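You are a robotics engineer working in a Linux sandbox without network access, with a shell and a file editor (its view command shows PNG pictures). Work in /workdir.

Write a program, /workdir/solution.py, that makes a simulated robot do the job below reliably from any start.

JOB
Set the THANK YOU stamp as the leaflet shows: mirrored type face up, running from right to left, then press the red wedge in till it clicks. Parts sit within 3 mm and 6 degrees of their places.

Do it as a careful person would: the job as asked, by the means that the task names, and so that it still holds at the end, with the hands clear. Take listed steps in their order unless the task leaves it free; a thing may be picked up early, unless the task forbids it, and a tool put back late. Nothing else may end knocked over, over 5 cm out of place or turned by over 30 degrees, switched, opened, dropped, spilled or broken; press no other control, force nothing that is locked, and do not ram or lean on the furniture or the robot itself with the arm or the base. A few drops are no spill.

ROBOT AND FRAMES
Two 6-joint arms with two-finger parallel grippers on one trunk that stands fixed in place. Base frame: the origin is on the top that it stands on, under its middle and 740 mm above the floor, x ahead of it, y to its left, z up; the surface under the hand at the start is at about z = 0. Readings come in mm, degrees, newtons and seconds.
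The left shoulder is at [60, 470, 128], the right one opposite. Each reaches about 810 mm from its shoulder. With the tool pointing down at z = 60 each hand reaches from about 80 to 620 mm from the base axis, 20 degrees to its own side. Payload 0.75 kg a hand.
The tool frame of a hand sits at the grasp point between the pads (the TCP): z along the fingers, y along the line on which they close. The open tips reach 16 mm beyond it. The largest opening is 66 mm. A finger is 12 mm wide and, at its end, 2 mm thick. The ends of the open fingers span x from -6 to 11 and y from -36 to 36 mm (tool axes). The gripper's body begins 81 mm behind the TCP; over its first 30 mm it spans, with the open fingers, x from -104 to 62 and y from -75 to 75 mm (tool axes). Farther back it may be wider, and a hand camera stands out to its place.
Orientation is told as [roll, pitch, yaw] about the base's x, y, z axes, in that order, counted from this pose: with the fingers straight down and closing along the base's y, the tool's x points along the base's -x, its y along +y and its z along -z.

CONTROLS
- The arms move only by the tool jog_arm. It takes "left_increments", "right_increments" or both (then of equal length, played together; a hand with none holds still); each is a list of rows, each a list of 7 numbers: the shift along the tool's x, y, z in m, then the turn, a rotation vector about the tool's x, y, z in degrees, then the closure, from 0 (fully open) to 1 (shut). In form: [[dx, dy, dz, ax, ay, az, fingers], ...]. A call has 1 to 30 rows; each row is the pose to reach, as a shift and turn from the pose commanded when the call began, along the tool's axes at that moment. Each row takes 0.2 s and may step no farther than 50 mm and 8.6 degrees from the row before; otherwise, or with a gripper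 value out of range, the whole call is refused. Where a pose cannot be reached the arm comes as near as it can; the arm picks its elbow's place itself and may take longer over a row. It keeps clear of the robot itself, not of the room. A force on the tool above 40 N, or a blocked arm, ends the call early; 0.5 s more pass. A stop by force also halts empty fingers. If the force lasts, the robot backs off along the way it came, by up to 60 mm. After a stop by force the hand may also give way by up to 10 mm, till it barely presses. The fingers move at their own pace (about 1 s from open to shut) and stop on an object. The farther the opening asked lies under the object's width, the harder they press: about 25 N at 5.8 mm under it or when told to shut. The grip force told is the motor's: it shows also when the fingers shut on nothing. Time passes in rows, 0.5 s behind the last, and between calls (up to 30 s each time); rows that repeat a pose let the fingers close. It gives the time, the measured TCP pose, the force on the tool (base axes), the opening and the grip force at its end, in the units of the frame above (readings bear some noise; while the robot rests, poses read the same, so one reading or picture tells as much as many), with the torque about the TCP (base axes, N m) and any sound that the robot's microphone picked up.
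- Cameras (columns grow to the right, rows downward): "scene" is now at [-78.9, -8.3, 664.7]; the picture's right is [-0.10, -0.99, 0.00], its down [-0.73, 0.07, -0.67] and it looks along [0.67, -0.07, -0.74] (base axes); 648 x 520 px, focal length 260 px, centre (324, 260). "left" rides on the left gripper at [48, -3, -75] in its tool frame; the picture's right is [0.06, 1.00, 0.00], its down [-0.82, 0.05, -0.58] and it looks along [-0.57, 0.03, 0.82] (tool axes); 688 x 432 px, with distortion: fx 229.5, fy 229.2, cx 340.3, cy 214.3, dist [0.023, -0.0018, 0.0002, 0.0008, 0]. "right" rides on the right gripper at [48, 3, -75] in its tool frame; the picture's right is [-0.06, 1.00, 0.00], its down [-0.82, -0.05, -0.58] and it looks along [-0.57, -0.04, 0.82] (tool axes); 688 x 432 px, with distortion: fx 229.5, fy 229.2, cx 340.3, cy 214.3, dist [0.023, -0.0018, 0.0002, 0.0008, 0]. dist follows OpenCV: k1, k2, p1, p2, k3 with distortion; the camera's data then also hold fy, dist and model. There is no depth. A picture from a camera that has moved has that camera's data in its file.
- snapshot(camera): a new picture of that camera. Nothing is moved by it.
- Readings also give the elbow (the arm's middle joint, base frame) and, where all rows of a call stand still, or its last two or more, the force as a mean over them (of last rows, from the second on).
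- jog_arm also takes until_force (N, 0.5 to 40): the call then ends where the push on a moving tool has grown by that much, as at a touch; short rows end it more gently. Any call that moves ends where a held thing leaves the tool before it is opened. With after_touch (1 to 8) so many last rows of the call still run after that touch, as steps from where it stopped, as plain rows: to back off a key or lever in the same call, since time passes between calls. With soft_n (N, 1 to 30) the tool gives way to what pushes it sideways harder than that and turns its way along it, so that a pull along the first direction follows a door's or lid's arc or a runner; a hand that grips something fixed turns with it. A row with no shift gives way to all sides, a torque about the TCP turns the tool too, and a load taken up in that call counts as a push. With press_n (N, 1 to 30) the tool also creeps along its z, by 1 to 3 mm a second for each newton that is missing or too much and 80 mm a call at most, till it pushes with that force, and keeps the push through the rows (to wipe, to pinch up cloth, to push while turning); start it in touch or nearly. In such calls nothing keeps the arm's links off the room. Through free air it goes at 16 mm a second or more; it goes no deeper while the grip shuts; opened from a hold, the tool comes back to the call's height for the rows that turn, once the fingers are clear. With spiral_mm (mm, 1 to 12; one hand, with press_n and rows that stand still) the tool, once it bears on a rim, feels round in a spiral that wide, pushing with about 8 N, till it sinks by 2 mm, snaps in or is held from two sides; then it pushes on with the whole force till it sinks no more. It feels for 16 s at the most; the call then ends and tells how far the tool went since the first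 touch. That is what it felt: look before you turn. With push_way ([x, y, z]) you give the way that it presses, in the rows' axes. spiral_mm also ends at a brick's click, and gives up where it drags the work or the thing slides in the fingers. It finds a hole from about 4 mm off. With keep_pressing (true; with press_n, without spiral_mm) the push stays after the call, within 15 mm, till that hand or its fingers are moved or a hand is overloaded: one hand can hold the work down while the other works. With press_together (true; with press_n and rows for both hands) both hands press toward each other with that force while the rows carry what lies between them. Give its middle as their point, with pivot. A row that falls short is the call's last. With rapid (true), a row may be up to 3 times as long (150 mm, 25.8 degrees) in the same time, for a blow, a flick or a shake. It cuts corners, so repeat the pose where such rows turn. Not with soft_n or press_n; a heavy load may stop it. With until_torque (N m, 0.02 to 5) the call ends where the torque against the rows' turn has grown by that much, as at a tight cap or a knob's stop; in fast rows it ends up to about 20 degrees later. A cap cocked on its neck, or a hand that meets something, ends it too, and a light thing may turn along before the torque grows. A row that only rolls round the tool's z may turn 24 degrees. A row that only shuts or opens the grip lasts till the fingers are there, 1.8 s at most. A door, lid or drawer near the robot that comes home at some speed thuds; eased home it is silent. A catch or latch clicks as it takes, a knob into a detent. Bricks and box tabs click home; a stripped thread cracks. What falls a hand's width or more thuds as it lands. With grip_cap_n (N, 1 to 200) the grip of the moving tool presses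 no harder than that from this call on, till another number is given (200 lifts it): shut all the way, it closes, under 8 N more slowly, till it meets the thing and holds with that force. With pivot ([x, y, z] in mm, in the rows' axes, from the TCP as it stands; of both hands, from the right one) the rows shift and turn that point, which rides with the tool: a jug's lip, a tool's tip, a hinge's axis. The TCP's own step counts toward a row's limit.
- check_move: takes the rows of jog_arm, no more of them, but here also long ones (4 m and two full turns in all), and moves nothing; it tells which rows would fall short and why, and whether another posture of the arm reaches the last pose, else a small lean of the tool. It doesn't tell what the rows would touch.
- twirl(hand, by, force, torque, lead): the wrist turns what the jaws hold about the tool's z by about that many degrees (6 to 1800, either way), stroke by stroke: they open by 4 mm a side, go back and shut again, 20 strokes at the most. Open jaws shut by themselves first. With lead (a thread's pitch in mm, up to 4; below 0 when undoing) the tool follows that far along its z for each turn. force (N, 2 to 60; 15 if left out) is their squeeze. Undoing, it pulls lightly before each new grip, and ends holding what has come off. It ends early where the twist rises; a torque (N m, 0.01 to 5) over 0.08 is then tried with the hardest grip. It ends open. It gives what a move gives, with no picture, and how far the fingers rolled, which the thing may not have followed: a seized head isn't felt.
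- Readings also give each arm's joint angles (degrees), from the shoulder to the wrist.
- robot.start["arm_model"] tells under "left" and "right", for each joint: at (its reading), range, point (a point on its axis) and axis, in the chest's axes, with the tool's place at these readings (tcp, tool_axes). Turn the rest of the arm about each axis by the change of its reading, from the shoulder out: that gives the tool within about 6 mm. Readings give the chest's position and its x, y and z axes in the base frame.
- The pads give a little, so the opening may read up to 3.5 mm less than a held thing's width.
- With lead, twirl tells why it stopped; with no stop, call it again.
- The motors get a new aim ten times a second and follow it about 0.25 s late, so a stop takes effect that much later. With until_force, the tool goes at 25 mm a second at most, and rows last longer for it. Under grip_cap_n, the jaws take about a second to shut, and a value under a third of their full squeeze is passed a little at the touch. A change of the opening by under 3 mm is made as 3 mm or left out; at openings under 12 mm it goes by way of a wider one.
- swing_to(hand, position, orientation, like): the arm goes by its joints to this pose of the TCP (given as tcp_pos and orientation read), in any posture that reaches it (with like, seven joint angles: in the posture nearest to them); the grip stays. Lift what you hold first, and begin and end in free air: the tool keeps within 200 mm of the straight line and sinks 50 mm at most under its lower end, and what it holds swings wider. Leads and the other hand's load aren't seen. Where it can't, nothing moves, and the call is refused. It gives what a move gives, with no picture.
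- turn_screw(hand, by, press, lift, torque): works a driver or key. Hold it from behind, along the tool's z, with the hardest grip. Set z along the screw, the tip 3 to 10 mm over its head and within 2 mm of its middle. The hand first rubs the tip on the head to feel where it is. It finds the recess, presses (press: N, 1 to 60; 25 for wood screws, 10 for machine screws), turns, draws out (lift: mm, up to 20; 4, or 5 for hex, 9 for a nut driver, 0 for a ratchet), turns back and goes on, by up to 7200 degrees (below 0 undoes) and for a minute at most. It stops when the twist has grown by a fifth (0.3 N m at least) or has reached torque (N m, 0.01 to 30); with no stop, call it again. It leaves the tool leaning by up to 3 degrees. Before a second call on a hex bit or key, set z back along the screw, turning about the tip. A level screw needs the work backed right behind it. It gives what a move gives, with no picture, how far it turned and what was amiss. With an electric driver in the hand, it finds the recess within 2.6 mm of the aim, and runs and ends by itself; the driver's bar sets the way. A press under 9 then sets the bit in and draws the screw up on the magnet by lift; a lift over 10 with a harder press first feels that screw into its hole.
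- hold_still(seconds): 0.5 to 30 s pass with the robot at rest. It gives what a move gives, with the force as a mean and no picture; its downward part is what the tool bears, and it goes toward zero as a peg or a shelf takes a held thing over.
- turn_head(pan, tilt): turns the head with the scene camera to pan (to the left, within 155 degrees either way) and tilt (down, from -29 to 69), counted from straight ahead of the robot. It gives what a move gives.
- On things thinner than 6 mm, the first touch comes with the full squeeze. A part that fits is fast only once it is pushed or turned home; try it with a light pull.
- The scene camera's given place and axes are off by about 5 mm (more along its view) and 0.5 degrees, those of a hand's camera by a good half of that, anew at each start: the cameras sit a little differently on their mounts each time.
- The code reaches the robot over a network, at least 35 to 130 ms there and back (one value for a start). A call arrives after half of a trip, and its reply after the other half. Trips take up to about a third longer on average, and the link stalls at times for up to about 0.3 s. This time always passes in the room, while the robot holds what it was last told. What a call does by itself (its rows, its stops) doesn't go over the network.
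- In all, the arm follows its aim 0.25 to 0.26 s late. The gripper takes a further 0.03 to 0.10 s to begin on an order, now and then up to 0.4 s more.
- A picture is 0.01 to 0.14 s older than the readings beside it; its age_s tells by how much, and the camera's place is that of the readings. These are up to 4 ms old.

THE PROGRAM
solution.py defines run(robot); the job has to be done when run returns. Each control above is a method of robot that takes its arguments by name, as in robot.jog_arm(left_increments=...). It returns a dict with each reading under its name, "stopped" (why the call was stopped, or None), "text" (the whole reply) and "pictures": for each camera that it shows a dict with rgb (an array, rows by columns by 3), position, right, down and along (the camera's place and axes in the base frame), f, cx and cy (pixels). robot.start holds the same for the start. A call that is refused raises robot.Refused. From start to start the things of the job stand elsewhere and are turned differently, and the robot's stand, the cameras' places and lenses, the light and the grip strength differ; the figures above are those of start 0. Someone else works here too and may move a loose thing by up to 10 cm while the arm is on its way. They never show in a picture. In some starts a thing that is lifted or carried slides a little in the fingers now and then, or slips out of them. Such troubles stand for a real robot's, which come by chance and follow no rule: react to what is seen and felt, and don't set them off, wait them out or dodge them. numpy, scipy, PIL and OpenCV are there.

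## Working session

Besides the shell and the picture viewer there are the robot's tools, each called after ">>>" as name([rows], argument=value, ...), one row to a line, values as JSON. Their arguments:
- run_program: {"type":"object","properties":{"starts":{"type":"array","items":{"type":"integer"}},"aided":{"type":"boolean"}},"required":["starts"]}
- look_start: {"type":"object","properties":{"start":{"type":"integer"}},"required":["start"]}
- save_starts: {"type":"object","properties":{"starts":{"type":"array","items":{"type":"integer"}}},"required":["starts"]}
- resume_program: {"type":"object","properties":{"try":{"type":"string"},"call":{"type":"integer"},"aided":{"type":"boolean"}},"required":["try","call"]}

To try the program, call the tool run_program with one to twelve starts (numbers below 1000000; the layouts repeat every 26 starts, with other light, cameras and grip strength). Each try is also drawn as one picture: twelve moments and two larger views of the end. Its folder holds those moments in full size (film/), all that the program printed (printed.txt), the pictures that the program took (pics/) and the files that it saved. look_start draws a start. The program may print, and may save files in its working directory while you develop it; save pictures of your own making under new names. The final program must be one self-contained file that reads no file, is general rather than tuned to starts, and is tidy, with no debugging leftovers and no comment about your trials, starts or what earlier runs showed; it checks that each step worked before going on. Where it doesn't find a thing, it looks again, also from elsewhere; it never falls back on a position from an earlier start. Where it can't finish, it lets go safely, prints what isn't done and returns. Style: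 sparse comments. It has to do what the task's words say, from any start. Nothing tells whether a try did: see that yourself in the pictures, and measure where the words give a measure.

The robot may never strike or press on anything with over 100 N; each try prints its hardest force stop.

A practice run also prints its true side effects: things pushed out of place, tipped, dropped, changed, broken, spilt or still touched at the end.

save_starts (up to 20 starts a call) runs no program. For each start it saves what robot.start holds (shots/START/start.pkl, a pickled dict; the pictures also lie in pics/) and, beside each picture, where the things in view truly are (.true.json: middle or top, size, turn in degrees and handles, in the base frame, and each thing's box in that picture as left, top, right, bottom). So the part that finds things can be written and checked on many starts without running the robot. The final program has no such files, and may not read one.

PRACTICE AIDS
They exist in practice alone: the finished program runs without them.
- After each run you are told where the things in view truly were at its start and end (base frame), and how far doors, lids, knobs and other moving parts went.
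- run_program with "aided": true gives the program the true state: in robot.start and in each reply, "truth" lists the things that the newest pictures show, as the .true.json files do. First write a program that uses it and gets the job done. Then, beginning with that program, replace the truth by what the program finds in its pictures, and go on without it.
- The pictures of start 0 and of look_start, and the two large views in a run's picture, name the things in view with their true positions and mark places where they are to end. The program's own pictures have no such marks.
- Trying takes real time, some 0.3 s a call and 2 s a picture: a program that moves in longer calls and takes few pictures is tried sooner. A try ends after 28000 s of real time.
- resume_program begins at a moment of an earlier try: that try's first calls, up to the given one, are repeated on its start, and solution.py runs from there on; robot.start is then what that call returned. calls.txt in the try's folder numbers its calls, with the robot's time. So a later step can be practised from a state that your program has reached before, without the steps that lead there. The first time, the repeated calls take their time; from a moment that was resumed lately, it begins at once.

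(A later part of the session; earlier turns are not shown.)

```bash
cd /workdir && ls -la . src dev runs && wc -l src/*.py dev/*.py && cat src/a_geom.py src/b_view.py src/c_finger.py
```

```text
.:
total 40
drwxr-xr-x  8 agent agent 4096 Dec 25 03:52 .
drwxr-xr-x 22 root  root  4096 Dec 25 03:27 ..
drwxr-xr-x  2 agent agent 4096 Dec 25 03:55 dev
drwxr-xr-x  2 agent agent 4096 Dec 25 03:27 pics
drwxr-xr-x  9 agent agent 4096 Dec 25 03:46 runs
drwxr-xr-x 28 agent agent 4096 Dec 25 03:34 shots
-rw-r--r--  1 agent agent 5208 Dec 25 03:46 solution.py
drwxr-xr-x  2 agent agent 4096 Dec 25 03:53 src
drwxr-xr-x  3 agent agent 4096 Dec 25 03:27 start0

dev:
total 18516
drwxr-xr-x 2 agent agent    4096 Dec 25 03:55 .
drwxr-xr-x 8 agent agent    4096 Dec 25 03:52 ..
-rw-r--r-- 1 agent agent 3091163 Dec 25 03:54 a.png
-rw-r--r-- 1 agent agent 2620755 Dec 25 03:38 b.png
-rw-r--r-- 1 agent agent   21906 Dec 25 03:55 boardT.pkl
-rw-r--r-- 1 agent agent    1839 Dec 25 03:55 boardba.py
-rw-r--r-- 1 agent agent    3278 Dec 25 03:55 boardfit.py
-rw-r--r-- 1 agent agent     757 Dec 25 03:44 cam.py
-rw-r--r-- 1 agent agent     320 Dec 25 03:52 data.py
-rw-r--r-- 1 agent agent    3649 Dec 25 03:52 fingers.py
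-rw-r--r-- 1 agent agent    1173 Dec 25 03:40 kin.py
-rw-r--r-- 1 agent agent    1447 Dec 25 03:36 lib0.py
-rw-r--r-- 1 agent agent    3514 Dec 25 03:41 lib1.py
-rw-r--r-- 1 agent agent     831 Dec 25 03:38 mont.py
-rw-r--r-- 1 agent agent    4501 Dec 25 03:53 mounts.pkl
-rw-r--r-- 1 agent agent 3027482 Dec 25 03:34 scenes0.png
-rw-r--r-- 1 agent agent 3160222 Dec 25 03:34 scenes12.png
-rw-r--r-- 1 agent agent 2992658 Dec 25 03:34 scenes18.png
-rw-r--r-- 1 agent agent  972482 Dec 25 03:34 scenes24.png
-rw-r--r-- 1 agent agent 3001014 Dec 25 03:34 scenes6.png
-rw-r--r-- 1 agent agent     346 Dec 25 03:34 truth.py

runs:
total 36
drwxr-xr-x 9 agent agent 4096 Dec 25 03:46 .
drwxr-xr-x 8 agent agent 4096 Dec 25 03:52 ..
drwxr-xr-x 3 agent agent 4096 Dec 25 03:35 003_start3
drwxr-xr-x 4 agent agent 4096 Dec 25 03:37 004_start0
drwxr-xr-x 4 agent agent 4096 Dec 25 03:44 005_start0
drwxr-xr-x 4 agent agent 4096 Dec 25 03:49 006_start1
drwxr-xr-x 4 agent agent 4096 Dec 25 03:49 006_start14
drwxr-xr-x 4 agent agent 4096 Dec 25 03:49 006_start20
drwxr-xr-x 4 agent agent 4096 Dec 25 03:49 006_start4

src:
total 24
drwxr-xr-x 2 agent agent 4096 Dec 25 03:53 .
drwxr-xr-x 8 agent agent 4096 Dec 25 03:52 ..
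-rw-r--r-- 1 agent agent 1717 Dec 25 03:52 a_geom.py
-rw-r--r-- 1 agent agent 7660 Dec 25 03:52 b_view.py
-rw-r--r-- 1 agent agent 1476 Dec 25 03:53 c_finger.py
   75 src/a_geom.py
  158 src/b_view.py
   31 src/c_finger.py
   25 dev/boardba.py
   60 dev/boardfit.py
   16 dev/cam.py
    9 dev/data.py
   67 dev/fingers.py
   27 dev/kin.py
   23 dev/lib0.py
   59 dev/lib1.py
   15 dev/mont.py
    9 dev/truth.py
  574 total
import math

import cv2
import numpy as np
from scipy.spatial.transform import Rotation

EX, EY, EZ = np.eye(3)
DOWN = np.diag([-1.0, 1.0, -1.0])
rad = np.radians
norm = np.linalg.norm


# Geometry (mm, radians)

def rot(v):
    return cv2.Rodrigues(np.asarray(v, float))[0]


def rotvec(R):
    return Rotation.from_matrix(R[:3, :3]).as_rotvec()


def pose(R=np.eye(3), p=(0, 0, 0)):
    T = np.eye(4)
    T[:3, :3], T[:3, 3] = R, p
    return T


def inv(T):
    return pose(T[:3, :3].T, -T[:3, :3].T @ T[:3, 3])


def apply(T, X):
    return np.asarray(X, float) @ T[:3, :3].T + T[:3, 3]


def shifted(T, d):
    return pose(T[:3, :3], T[:3, 3] + d)


def screw(twist):
    v, w = twist[:3], twist[3:]
    return pose(rot(w), v + np.cross(w, v) / 2 + np.cross(w, np.cross(w, v)) / 6)


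def twists_in(T, B):
    """Twists (columns of B, about the origin of T's parent frame) in the frame T."""
    R = T[:3, :3].T
    return np.vstack([R @ (B[:3] + np.cross(B[3:].T, T[:3, 3]).T), R @ B[3:]])


def spread(shift, degrees):
    return np.diag(np.r_[np.ones(3) * shift, np.ones(3) * rad(degrees)])


def gap(A, B):
    return np.r_[A[:3, 3] - B[:3, 3], rotvec(A[:3, :3] @ B[:3, :3].T)]


def box(x, y, z):
    return np.array([sorted(x), sorted(y), sorted(z)], float).T


def hidden(P, eye, boxes):
    """Which of the points P a box (pose, corners) hides from the eye."""
    out = np.zeros(len(P), bool)
    for T, (lo, hi) in boxes:
        back = inv(T)
        p = apply(back, P)
        d = apply(back, eye) - p + 1e-9
        a, b = (lo + 0.3 - p) / d, (hi - 0.3 - p) / d
        near, far = np.minimum(a, b).max(1), np.maximum(a, b).min(1)
        out |= (near < far) & (far > 0) & (near < 1)
    return out


# Pictures and the fitting of edge models to them

class View:
    def __init__(self, pic):
        self.img = pic["rgb"].astype(np.float32)
        self.focal = np.array([pic["f"], pic.get("fy", pic["f"])])
        self.centre = np.array([pic["cx"], pic["cy"]], float)
        self.dist = np.array(pic.get("dist", np.zeros(5)), float)
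        u, _, vt = np.linalg.svd(np.array([pic["right"], pic["down"], pic["along"]]).T)
        self.told = pose(u @ vt, pic["position"])
        self.cam = self.told
        self.clear = np.ones(self.img.shape[:2], np.uint8)

    def project(self, X):
        depth = np.maximum(X[..., 2], 1.0)
        x, y = np.clip(X[..., 0] / depth, -2.5, 2.5), np.clip(X[..., 1] / depth, -2.5, 2.5)
        k1, k2, p1, p2, k3 = self.dist
        r = x * x + y * y
        f = 1 + np.minimum(r, 4) * (k1 + np.minimum(r, 4) * (k2 + np.minimum(r, 4) * k3))
        xy = [x * f + 2 * p1 * x * y + p2 * (r + 2 * x * x), y * f + 2 * p2 * x * y + p1 * (r + 2 * y * y)]
        return np.stack(xy, -1) * self.focal + self.centre

    def pixels(self, X):
        return self.project(apply(inv(self.cam), X))

    def on_level(self, uv, z):
        K = np.array([[self.focal[0], 0, self.centre[0]], [0, self.focal[1], self.centre[1]], [0, 0, 1]])
        xy = cv2.undistortPoints(np.array(uv, float).reshape(-1, 1, 2), K, self.dist)[:, 0]
        d = np.c_[xy, np.ones(len(xy))] @ self.cam[:3, :3].T
        return self.cam[:3, 3] + d * (z - self.cam[2, 3]) / np.minimum(d[:, 2:], -1e-3)

    def at(self, uv, img=None, mode=cv2.INTER_LINEAR):
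        grid = uv.reshape(uv.shape[0], -1, 2).astype(np.float32)
        img = self.img if img is None else img
        return cv2.remap(img, grid, None, mode).reshape(uv.shape[:-1] + img.shape[2:])

    def sees(self, uv):
        return self.at(uv, self.clear, cv2.INTER_NEAREST) > 0


def edge(a, b, inward, tint, step, weight=1.0):
    """Samples of an edge: point, direction, way into its face, colour step into the face, weight."""
    a, b = np.array(a, float), np.array(b, float)
    n = max(1, round(norm(b - a) / step))
    rest = np.r_[(b - a) / norm(b - a), inward, np.array(tint) / norm(tint), weight]
    return np.c_[a + np.outer((np.arange(n) + 0.5) / n, b - a), np.tile(rest, (n, 1))]


def outline(corners, tint, step, weight=1.0):
    c = np.array(corners, float)
    out = []
    for a, b in zip(c, np.roll(c, -1, 0)):
        inward = c.mean(0) - a
        inward -= (b - a) * (inward @ (b - a)) / ((b - a) @ (b - a))
        out.append(edge(a, b, inward / norm(inward), tint, step, weight))
    return np.vstack(out)


def rectangle(x, y, z):
    return [(x[0], y[0], z), (x[1], y[0], z), (x[1], y[1], z), (x[0], y[1], z)]


class Profiles:
    """The colour steps across a model's edges, and how the edges move with a twist of the model."""
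    STEP = 0.5

    def __init__(self, view, E, T, reach):
        X = apply(T, E[:, :3])
        uv = view.project(X)
        along = view.project(X + 0.1 * E[:, 3:6] @ T[:3, :3].T) - uv
        inward = view.project(X + 0.1 * E[:, 6:9] @ T[:3, :3].T) - uv
        along /= norm(along, axis=1, keepdims=True) + 1e-9
        n = along[:, ::-1] * [1, -1]
        n *= np.where((n * inward).sum(1) < 0, -1, 1)[:, None]
        keep = (X[:, 2] > 15) & view.sees(uv) if len(E) else np.zeros(0, bool)
        self.count = int(keep.sum())
        if self.count < 6:
            return
        E, X, uv, along, n = E[keep], X[keep], uv[keep], along[keep], n[keep]
        self.edges, self.uv, self.normal, self.weight = E, uv, n, E[:, 12]
        k = int(reach / self.STEP)
        self.offsets = np.arange(-k, k + 1) * self.STEP
        line = uv[:, None] + n[:, None] * (np.arange(-k - 2, k + 3) * self.STEP)[:, None]
        colour = sum(view.at(line + along[:, None] * d) for d in (-1, 0, 1)) / 3
        seen = view.sees(line)
        self.seen = seen[:, 4:] & seen[:, :-4]
        step = colour[:, 4:] - colour[:, :-4]
        level = 12 + 0.5 * (colour[:, 4:] + colour[:, :-4]).mean(2).max(1, keepdims=True) ** 0.5
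        signed = (step * E[:, None, 9:12]).sum(2)
        self.raw = np.where(E[:, 9:12].any(1)[:, None], signed, norm(step, axis=2)) * self.seen
        self.strength = np.maximum(self.raw, 0) ** 2 / (self.raw ** 2 + level ** 2)
        g = n * view.focal / X[:, 2:]
        g = np.c_[g, -(g * X[:, :2]).sum(1) / X[:, 2]] @ T[:3, :3]
        self.jacobian = np.c_[g, np.cross(E[:, :3], g)]

    def score(self, shifts, blur):
        soft = cv2.dilate(self.strength, np.ones((1, 2 * int(blur) + 1), np.uint8))
        soft = cv2.GaussianBlur(soft, (0, 1), blur / self.STEP) if blur else soft
        soft = np.pad(soft * self.weight[:, None], ((0, 0), (1, 1)))
        i = np.clip(np.rint((shifts - self.offsets[0]) / self.STEP).astype(int) + 1, 0, soft.shape[1] - 1)
        return soft[np.arange(self.count), i].sum(-1)

    def peaks(self, shifts, window):
        inner = self.raw[:, 1:-1]
        top = (inner >= self.raw[:, :-2]) & (inner >= self.raw[:, 2:]) & self.seen[:, :-2] & self.seen[:, 2:]
        near = np.exp(-0.5 * ((self.offsets[1:-1] - shifts[:, None]) / window) ** 2)
        value = top * np.sqrt(np.maximum(inner, 0)) * self.strength[:, 1:-1] * near
        row, i = np.arange(self.count), value.argmax(1) + 1
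        a, b, c = self.raw[row, i - 1], self.raw[row, i], self.raw[row, i + 1]
        where = self.offsets[i] + self.STEP * np.clip(0.5 * (a - c) / np.minimum(a - 2 * b + c, -1e-6), -1, 1)
        return where, self.strength[row, i] * (value.max(1) > 0)

    def settle(self, B, z0, dz, windows):
        J = self.jacobian @ B
        for window in windows:
            where, strength = self.peaks(J @ dz, window)
            for _ in range(2):
                w = self.weight * strength / (1 + ((where - J @ dz) / (0.6 * window)) ** 2) ** 2 / max(window, 1) ** 2
                info = J.T @ (J * w[:, None])
                dz = np.linalg.solve(info + np.eye(len(dz)), J.T @ (w * where) - z0)
        support = strength / (1 + ((where - J @ dz) / 0.9) ** 2) ** 2
        return dz, info, support


class Fit:
    """Pose of a model in the camera's frame: the guess moved by the twists B @ z, z being unit normal."""

    def __init__(self, view, edges_of, guess, B, search=0):
        self.T, self.z, self.info = guess, np.zeros(B.shape[1]), np.zeros((B.shape[1],) * 2)
        self.quality = self.mass = 0.0
        rounds = [(search, None)] * (search > 0) + [(6, (3, 2, 1.5)), (3.5, (1.3, 1, 1))]
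        for reach, windows in rounds:
            p = Profiles(view, edges_of(self.T), self.T, reach)
            if p.count < 6:
                self.quality = self.mass = 0.0
                return
            if windows is None:
                self.z = self.search(p, B)
            else:
                dz, self.info, self.support = p.settle(B, self.z, 0 * self.z, windows)
                self.z = self.z + dz
                self.mass = float(self.support @ p.weight)
                self.quality = self.mass / p.weight.sum()
                self.profiles = p
            self.T = guess @ screw(B @ self.z)

    @staticmethod
    def search(p, B):
        rng = np.random.default_rng(0)
        J = p.jacobian @ B
        Z = rng.normal(0, 1.1, (2500, B.shape[1]))
        for blur, scale in ((3.0, 0.2), (2.0, 0.0)):
            best = Z[np.argsort(0.5 * (Z ** 2).sum(1) - p.score(Z @ J.T, blur))[:40]]
            Z = np.repeat(best, 40, 0) + rng.normal(0, scale, (1600, B.shape[1]))
        ends = np.array([p.settle(B, 0 * z, z, (4, 2.5, 1.5))[0] for z in [0 * best[0], *best[:24:3]]])
        return ends[np.argmax(p.score(ends @ J.T, 0.6) - 0.5 * (ends ** 2).sum(1))]


# The gripper as its own camera sees it (tool frame)

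TIP = np.array([3.5, 0.0, 16.0])
DARK, LIGHT, WOOD, RED = (-1, -1, -1), (1, 1, 1), (0.75, 0.65, -0.05), (0.3, -0.7, -0.55)


def finger_edges(opening):
    out = []
    for s in (-1, 1):
        h = opening / 2
        for a, b, inward, step in (((7, h - 0.73, 16), (0.1, h - 0.73, 16), (0, 1, -0.3), 1.2),
                                   ((-2, h - 0.56, 14.3), (-22, h + 4.83, -42), (0.3, 1, 0), 2),
                                   ((8.76, h + 1.07, 14.5), (14.65, h + 13.8, -15), (-1, 0, -0.3), 1.6),
                                   ((25.35, h + 17, -43.2), (25.35, h + 23, -43.2), (-1, 0, -1), 0.8)):
            a, b, inward = np.array([a, b, inward]) * [1, s, 1]
            out.append(edge(a, b, inward, DARK, step))
    return np.vstack(out)


def mask_fingers(view, mount, opening):
    blade = [(8.5, -0.7, 16), (-1.4, -0.7, 16), (8.5, 0.5, 16), (-26, 5.5, -53), (-20, 6, -66), (17, 6, -50),
             (18, 21.5, -32), (12, 24, -50)]
    slide = [(x, y, z) for x, z in ((25.4, -43), (25, -53), (19, -66), (-5, -66), (-5, -45)) for y in (4.5, 25.5)]
    cover = np.zeros_like(view.clear)
    for s in (-1, 1):
        for part in (blade, slide):
            uv = view.project(apply(inv(mount), (np.array(part) + [0, opening / 2, 0]) * [1, s, 1]))
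            cv2.fillConvexPoly(cover, cv2.convexHull(np.rint(uv).astype(np.int32)), 1)
    view.clear = 1 - cv2.dilate(cover, np.ones((4, 4), np.uint8))
```

```bash
cd /workdir && cat dev/lib1.py dev/data.py dev/mont.py dev/truth.py dev/boardfit.py dev/fingers.py
```

```text
import numpy as np, math, pickle, time
from scipy.spatial.transform import Rotation as Rot
DOWN=np.diag([-1.,1,-1])
def rot(v): return Rot.from_rotvec(v).as_matrix()
def logr(R): return Rot.from_matrix(R).as_rotvec()
def pose(R=np.eye(3),p=(0,0,0)):
    T=np.eye(4); T[:3,:3]=R; T[:3,3]=p; return T
def inv(T): return pose(T[:3,:3].T,-T[:3,:3].T@T[:3,3])
def rpy(r,p,y): return Rot.from_euler('xyz',[r,p,y],degrees=True).as_matrix()@DOWN
def Rz(a): c,s=math.cos(a),math.sin(a); return np.array([[c,-s,0],[s,c,0],[0,0,1.]])
def Ry(a): c,s=math.cos(a),math.sin(a); return np.array([[c,0,s],[0,1.,0],[-s,0,c]])
JI=[0,1,3,4,5,6]
LIM=np.radians([[-175,175],[-104,70],[2,178],[-175,175],[-105,126],[-175,175]])
class Kin:
    def __init__(s,side):
        s.sg=-1. if side=='left' else 1.; s.sh=np.array([60.,-470*s.sg,128])
    def fk(s,q,full=False):
        R1=Rz(s.sg*q[0]); R2=R1@Ry(q[1]); e=s.sh+R2@[59.55,0,300]; R3=R2@Ry(q[2]); w=e+R3[:,2]*300
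        R4=R3@Rz(s.sg*q[3]); R5=R4@Ry(q[4]); R6=R5@Rz(s.sg*q[5]); T=pose(R6,w+199.7*R6[:,2])
        if not full: return T
        A=np.array([[0,0,s.sg],R1[:,1],R1[:,1],s.sg*R3[:,2],R4[:,1],s.sg*R5[:,2]]); P=np.array([s.sh,s.sh,e,w,w,w])
        return T,np.vstack([np.cross(A,T[:3,3]-P).T,A.T]),P,A
    def ik(s,T):
        w=T[:3,3]-199.7*T[:3,2]-s.sh; a=math.atan2(w[1],w[0]); r=math.hypot(w[0],w[1]); d=math.hypot(r,w[2])
        u=math.hypot(59.55,300); b=math.atan2(59.55,300); c=(d*d-u*u-9e4)/(600*u)
        if abs(c)>0.995: return None
        e=math.acos(c); q2=math.atan2(r,w[2])-math.atan2(300*math.sin(e),u+300*c)-b; q3=e+b
        M=(Rz(a)@Ry(q2+q3)).T@T[:3,:3]
        q=np.array([s.sg*a,q2,q3,s.sg*math.atan2(M[1,2],M[0,2]),math.acos(np.clip(M[2,2],-1,1)),s.sg*math.atan2(M[2,1],-M[2,0])])
        return q if np.all(q>LIM[:,0]+.02) and np.all(q<LIM[:,1]-.02) else None
class Arm:
    def __init__(s,robot,side,log):
        s.r=robot; s.side=side; s.log=log; s.k=Kin(side)
        s.last=robot.start; s.T=s.read(); s.g=0.
    def read(s): return pose(rpy(*s.last[s.side+'_orientation']),s.last[s.side+'_tcp_pos'])
    def send(s,Ts,**kw):
        while Ts:
            part,Ts=Ts[:30],Ts[30:]
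            rows=[]
            for T in part:
                D=inv(s.T)@T; rows.append([float(v) for v in [*(D[:3,3]/1000),*np.degrees(logr(D[:3,:3])),s.g]])
            s.last=s.r.jog_arm(**{s.side+'_increments':rows},**kw); s.T=part[-1]
        s.log.append(dict(kind='move',side=s.side,cmd=s.T,path=part,kw=kw,r={k:v for k,v in s.last.items() if k!='pictures'}))
        if s.last['stopped']: print('STOP',s.last['stopped'])
    def go(s,p,R=None,g=None,hold=1,step=30,**kw):
        T=pose(s.T[:3,:3] if R is None else R,p)
        if g is not None: s.g=g
        q0=s.k.ik(s.T); q1=s.k.ik(T)
        if q1 is None: print('unreach',s.side,p); return False
        n=int(max(1,np.ceil(np.linalg.norm(T[:3,3]-s.T[:3,3])/step)))
        while True:
            Ts=[pose(s.k.fk(q0+(q1-q0)*k/n)[:3,:3],s.T[:3,3]+(T[:3,3]-s.T[:3,3])*k/n) for k in range(n+1)]
            if max(np.linalg.norm(logr(a[:3,:3].T@b[:3,:3])) for a,b in zip(Ts,Ts[1:]))<np.radians(8.4): break
            n+=1
        s.send(Ts[1:]+[T]*hold,**kw); return True
    def snap(s,cam=None,tag=''):
        o=s.r.snapshot(camera=cam or s.side)
        s.log.append(dict(kind='pic',side=cam or s.side,tag=tag,pic=o['pictures'][cam or s.side],truth=o.get('truth'),cmd=s.T,r={k:v for k,v in s.last.items() if k!='pictures'}))
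def look(yaw,lean=0): return rpy(0,0,yaw)@Ry(np.radians(lean))
import pickle,glob,sys
sys.path.insert(0,'/workdir/dev')
def load(*names):
    g={}
    exec('\n'.join(open(f'/workdir/src/{n}.py').read() for n in names),g)
    return g
def runs(pat='006_start*'):
    for f in sorted(glob.glob(f'/workdir/runs/{pat}/log.pkl')):
        yield f.split('/')[-2],pickle.load(open(f,'rb'))
import cv2,numpy as np,sys
def mont(files,out,cols=2,flip=True,scale=1.0,crop=None):
    ims=[]
    for f in files:
        im=cv2.imread(f) if isinstance(f,str) else f
        if flip: im=im[::-1,::-1].copy()
        if crop: im=im[crop[1]:crop[3],crop[0]:crop[2]]
        if scale!=1: im=cv2.resize(im,None,fx=scale,fy=scale,interpolation=cv2.INTER_CUBIC if scale>1 else cv2.INTER_AREA)
        im=np.ascontiguousarray(im)
        if isinstance(f,str): cv2.putText(im,f.split('/')[-1],(5,15),0,.5,(0,255,255),1)
        ims.append(im)
    h=max(i.shape[0] for i in ims); w=max(i.shape[1] for i in ims)
    ims=[cv2.copyMakeBorder(i,0,h-i.shape[0],0,w-i.shape[1],0) for i in ims]
    while len(ims)%cols: ims.append(np.zeros_like(ims[0]))
    cv2.imwrite(out,np.vstack([np.hstack(ims[i:i+cols]) for i in range(0,len(ims),cols)]))
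import json
def truth(s):
    d={}
    for c in ['scene','left','right']:
        t=json.load(open(f'/workdir/shots/{s}/pics/000_{c}.true.json'))
        for o in t['things']:
            d[o['name']]=o
    return d
def short(n): return n.replace('letter ','').replace(' block','').replace('locking ','').replace('stamp ','').replace('type ','')
from data import *
globals().update(load('a_geom','b_view','c_finger'))
from lib1 import Kin,rpy
from scipy.optimize import least_squares
from fingers import nominal
np.set_printoptions(precision=2,suppress=True,linewidth=170)
Zm=pickle.load(open('mounts.pkl','rb'))
names='bx by bz rx ry ri rw hw hl hin hend endz mk0 mk1 mkw fl0 flw flz rz'.split()
P0=np.array([94.5,299.5,7.5, 92,297,126,4, 23,101,14,91,30, 93,99,9, 79,10,16.])
def model(p,step=8):
    bx,by,bz,rx,ry,ri,rw,hw,hl,hin,hend,endz,mk0,mk1,mkw,fl0,flw,flz,rz=p
    def ol(x,y,z,tint,n,w=1,flip=False):
        c=np.array(rectangle(x,y,z),float); out=[]
        for a,b,k in zip(c,np.roll(c,-1,0),n):
            if not k: continue
            inw=np.cross(EZ,b-a); inw/=norm(inw); inw*=np.sign(inw@(c.mean(0)-a))*(-1 if flip else 1)
            out.append(edge(a+(b-a)*.04,b-(b-a)*.04,inw,tint,norm(b-a)*.92/k,w))
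        return out
    E=ol((15-bx,15+bx),(-by,by),bz,DARK,(20,60,20,60),0.5)
    for s in (-1,1):
        E+=ol((15-rx,15+rx),(s*ri,s*ry),rz,WOOD,(20,)*4)
        E+=ol((15-rx+rw,15+rx-rw),(s*(ri+rw),s*(ry-rw)),rz,WOOD,(20,)*4,flip=True)
        E+=ol((s*hin,s*hw),(-hl,hl),30,WOOD,(2,50,2,0))
        E+=ol((s*hin,s*hw),(-hend,hend),30,WOOD,(0,0,0,30),0.5)
        E+=ol((-12,12),(s*hend,s*hl),endz,WOOD,(6,0,6,0))
    E+=ol((-mkw,mkw),(mk0,mk1),endz,RED,(5,2,5,2))
    E+=ol((-flw,flw),(fl0,89),flz,RED,(6,3,0,3))
    return np.vstack(E)
I=np.eye(4)
BOXES=[(I,box((-23,-13),(-101,101),(8,29.5))),(I,box((23,13),(-101,101),(8,29.5))),(I,box((-13,13),(91,101),(8,29))),(I,box((-13,13),(-91,-101),(8,29)))]
for s in (-1,1):
    for x,y in (((-75,-71),(130,295)),((101,105),(130,295)),((-75,105),(130,134)),((-75,105),(291,295))): BOXES.append((I,box(x,np.array(y)*s,(8,11.8))))
def visible(E,T):
    eye=inv(T)[:3,3]
    ok=~hidden(E[:,:3],eye,BOXES)
    outer=(E[:,2]<9)&(((eye-E[:,:3])*E[:,6:9]).sum(1)<0)
    return ok&~outer
def items():
  for n,d in runs():
    s=int(n.split('start')[1]); h=d['truth']['stamp holder']; H=pose(rot(EZ*rad(h['yaw']+90)),[*h['centre'][:2],0])
    for e in d['log']:
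        if e['kind']=='pic' and e['side']!='scene' and e['tag']!='fingers':
            side=e['side']; v=View(e['pic']); r=e['r']; M=nominal(side)@screw(spread([3,3,4],0.3)@Zm[s,side])
            mask_fingers(v,M,r[side+'_gripper_width']); tool=pose(rpy(*r[side+'_orientation']),r[side+'_tcp_pos'])
            yield dict(s=s,side=side,v=v,M=M,tool=tool,H=H,tag=e['tag'],e=e,truth=d['truth'])
def draw(v,T,E):
    im=(255*(v.img[:,:,::-1]/255)**.7).astype(np.uint8).copy(); X=apply(T,E[:,:3]); uv=v.project(X)
    for u in uv[(X[:,2]>10)&v.sees(uv)]: cv2.circle(im,tuple(np.rint(u).astype(int)),1,(0,255,0))
    return im
if __name__=='__main__':
    import time
    its=list(items()); E=model(P0); ims=[]; t=time.time()
    for it in its:
        T0=inv(it['tool']@it['M'])@it['H']
        B=twists_in(inv(it['tool'])@it['H'],spread(5,2.2))
        f=Fit(it['v'],lambda T:E[visible(E,T)],T0,B,40); it['f']=f
    print(time.time()-t,len(its)); print(np.array([it['f'].quality for it in its])); 
    pickle.dump([it['f'].T for it in its],open('boardT.pkl','wb'))
    from mont import mont
    mont([draw(it['v'],it['f'].T,E[visible(E,it['f'].T)]) for it in its[1::12]],'a.png',cols=3,scale=.85)
from data import *
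globals().update(load('a_geom','b_view'))
from scipy.optimize import least_squares
np.set_printoptions(precision=2,suppress=True,linewidth=170)
def nominal(side):
    s=1 if side=='left' else -1
    al=np.array([-0.5738,0.0345*s,0.8183]); al/=norm(al); r=np.array([0.0598*s,0.998,0]); r-=al*(al@r); r/=norm(r)
    return pose(np.array([r,np.cross(al,r),al]).T,[47.6,-2.9*s,-75.2])
# xa, xb, ytip, xc,yc (z=-38), thick, xd,yd (z=-20), cyl x (z=-36)
def model(p,w,tag=False):
    xa,xb,yt,xc,yc,th,xd,yd,xe,ze=p; out=[]; dark=(-1,-1,-1)
    for s in (-1,1):
        h=w/2
        A=np.array([xa,s*(h+yt),16]); B=np.array([xb,s*(h+yt),16]); C=np.array([xc,s*(h+yc),-42]); A2=np.array([xa,s*(h+th),16]); D=np.array([xd,s*(h+yd),-15])
        out+=[edge(A+(B-A)*.15,A+(B-A)*.85,(0,s,-.3),dark,1e9)]*0
        for a,b,inw,n in ((A+(B-A)*.15,A+(B-A)*.85,(0,s,-.3),6),(B+(C-B)*.03,C,(.3,s,0),30),(A2+(D-A2)*.05,D,(-1,0,-.3),20),((xe,s*(h+17),ze),(xe,s*(h+23),ze),(-1,0,-1),10)):
            out.append(edge(a,b,inw,dark,norm(np.subtract(a,b))/n))
    return np.vstack(out)
items=[]
for s in range(26):
    st=pickle.load(open(f'/workdir/shots/{s}/start.pkl','rb'))
    for side in ('left','right'): items.append(((s,side),View(st['pictures'][side]),st[side+'_gripper_width']))
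for n,d in runs():
    s=int(n.split('start')[1])
    for e in d['log']:
        if e['kind']=='pic' and e['tag']=='fingers' and e['r'][e['side']+'_gripper_width']<60: items.append(((s,e['side']),View(e['pic']),e['r'][e['side']+'_gripper_width']))

if __name__=='__main__':
  p=np.array([7.5,-2,0,-21.8,5.1,1,14,16,26.,-46])
  keys=sorted(set(k for k,_,_ in items))
  Z={k:np.zeros(6) for k in keys}; S=spread([3,3,4],0.3)
  def mount(k,z): return inv(nominal(k[1])@screw(S@z))
  for it in range(7):
    obs=[]
    for k,v,w in items:
        T=mount(k,Z[k]); B=twists_in(inv(nominal(k[1])),S)
        if it<2 and w>60: 
            f=Fit(v,lambda T:model(p,w),mount(k,np.zeros(6)),B,40); Z[k]=-f.z; T=mount(k,Z[k])
        E=model(p,w); pr=Profiles(v,E,T,10 if it<4 else 4)
        keep=[int(np.argmin(np.abs(E[:,:3]-e[:3]).sum(1))) for e in pr.edges]
        wh,st=pr.peaks(np.zeros(pr.count),6 if it<4 else 1.5)
        obs.append((k,v,w,np.array(keep),pr.uv+pr.normal*wh[:,None],pr.normal,st))
    def res(x,grp=None):
        pp=x[:10]; zz=dict(zip(keys,x[10:].reshape(-1,6))); r=[x[10:]*0.7]; cache={}
        for k,v,w,keep,uv,n,st in obs:
            w=round(w,1)
            if w not in cache: cache[w]=model(pp,w)[:,:3]
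            r.append(((v.project(apply(mount(k,zz[k]),cache[w][keep]))-uv)*n).sum(1)*st)
        return np.concatenate(r)
    x0=np.r_[p,np.concatenate([Z[k] for k in keys])]
    import scipy.sparse as sp
    M=sp.lil_matrix((len(res(x0)),len(x0))); n0=len(x0)-10
    for i in range(n0): M[i,10+i]=1
    o=n0
    for k,v,w,keep,*_ in obs:
        M[o:o+len(keep),:10]=1; j=10+6*keys.index(k); M[o:o+len(keep),j:j+6]=1; o+=len(keep)
    r=least_squares(res,x0,loss='soft_l1',f_scale=1.0,jac_sparsity=M,max_nfev=15)
    p=r.x[:10]; Z=dict(zip(keys,r.x[10:].reshape(-1,6))); print(p,np.median(np.abs(r.fun[n0:])))
  for side in ('left','right'):
    A=np.array([S@Z[k] for k in keys if k[1]==side]); A[:,3:]=np.degrees(A[:,3:]); print(side,A.mean(0),A.std(0),np.abs(A).max(0))
  ims=[]
  for k,v,w in [items[i] for i in (41,8,54,55)]:
    im=(255*(v.img[:,:,::-1]/255)**.6).astype(np.uint8).copy()
    for uv in v.project(apply(mount(k,Z[k]),model(p,w)[:,:3])): cv2.circle(im,tuple(np.rint(uv).astype(int)),1,(0,0,255))
    ims.append(im)
  from mont import mont
  mont(ims,'a.png',flip=False); pickle.dump(Z,open('mounts.pkl','wb'))
```

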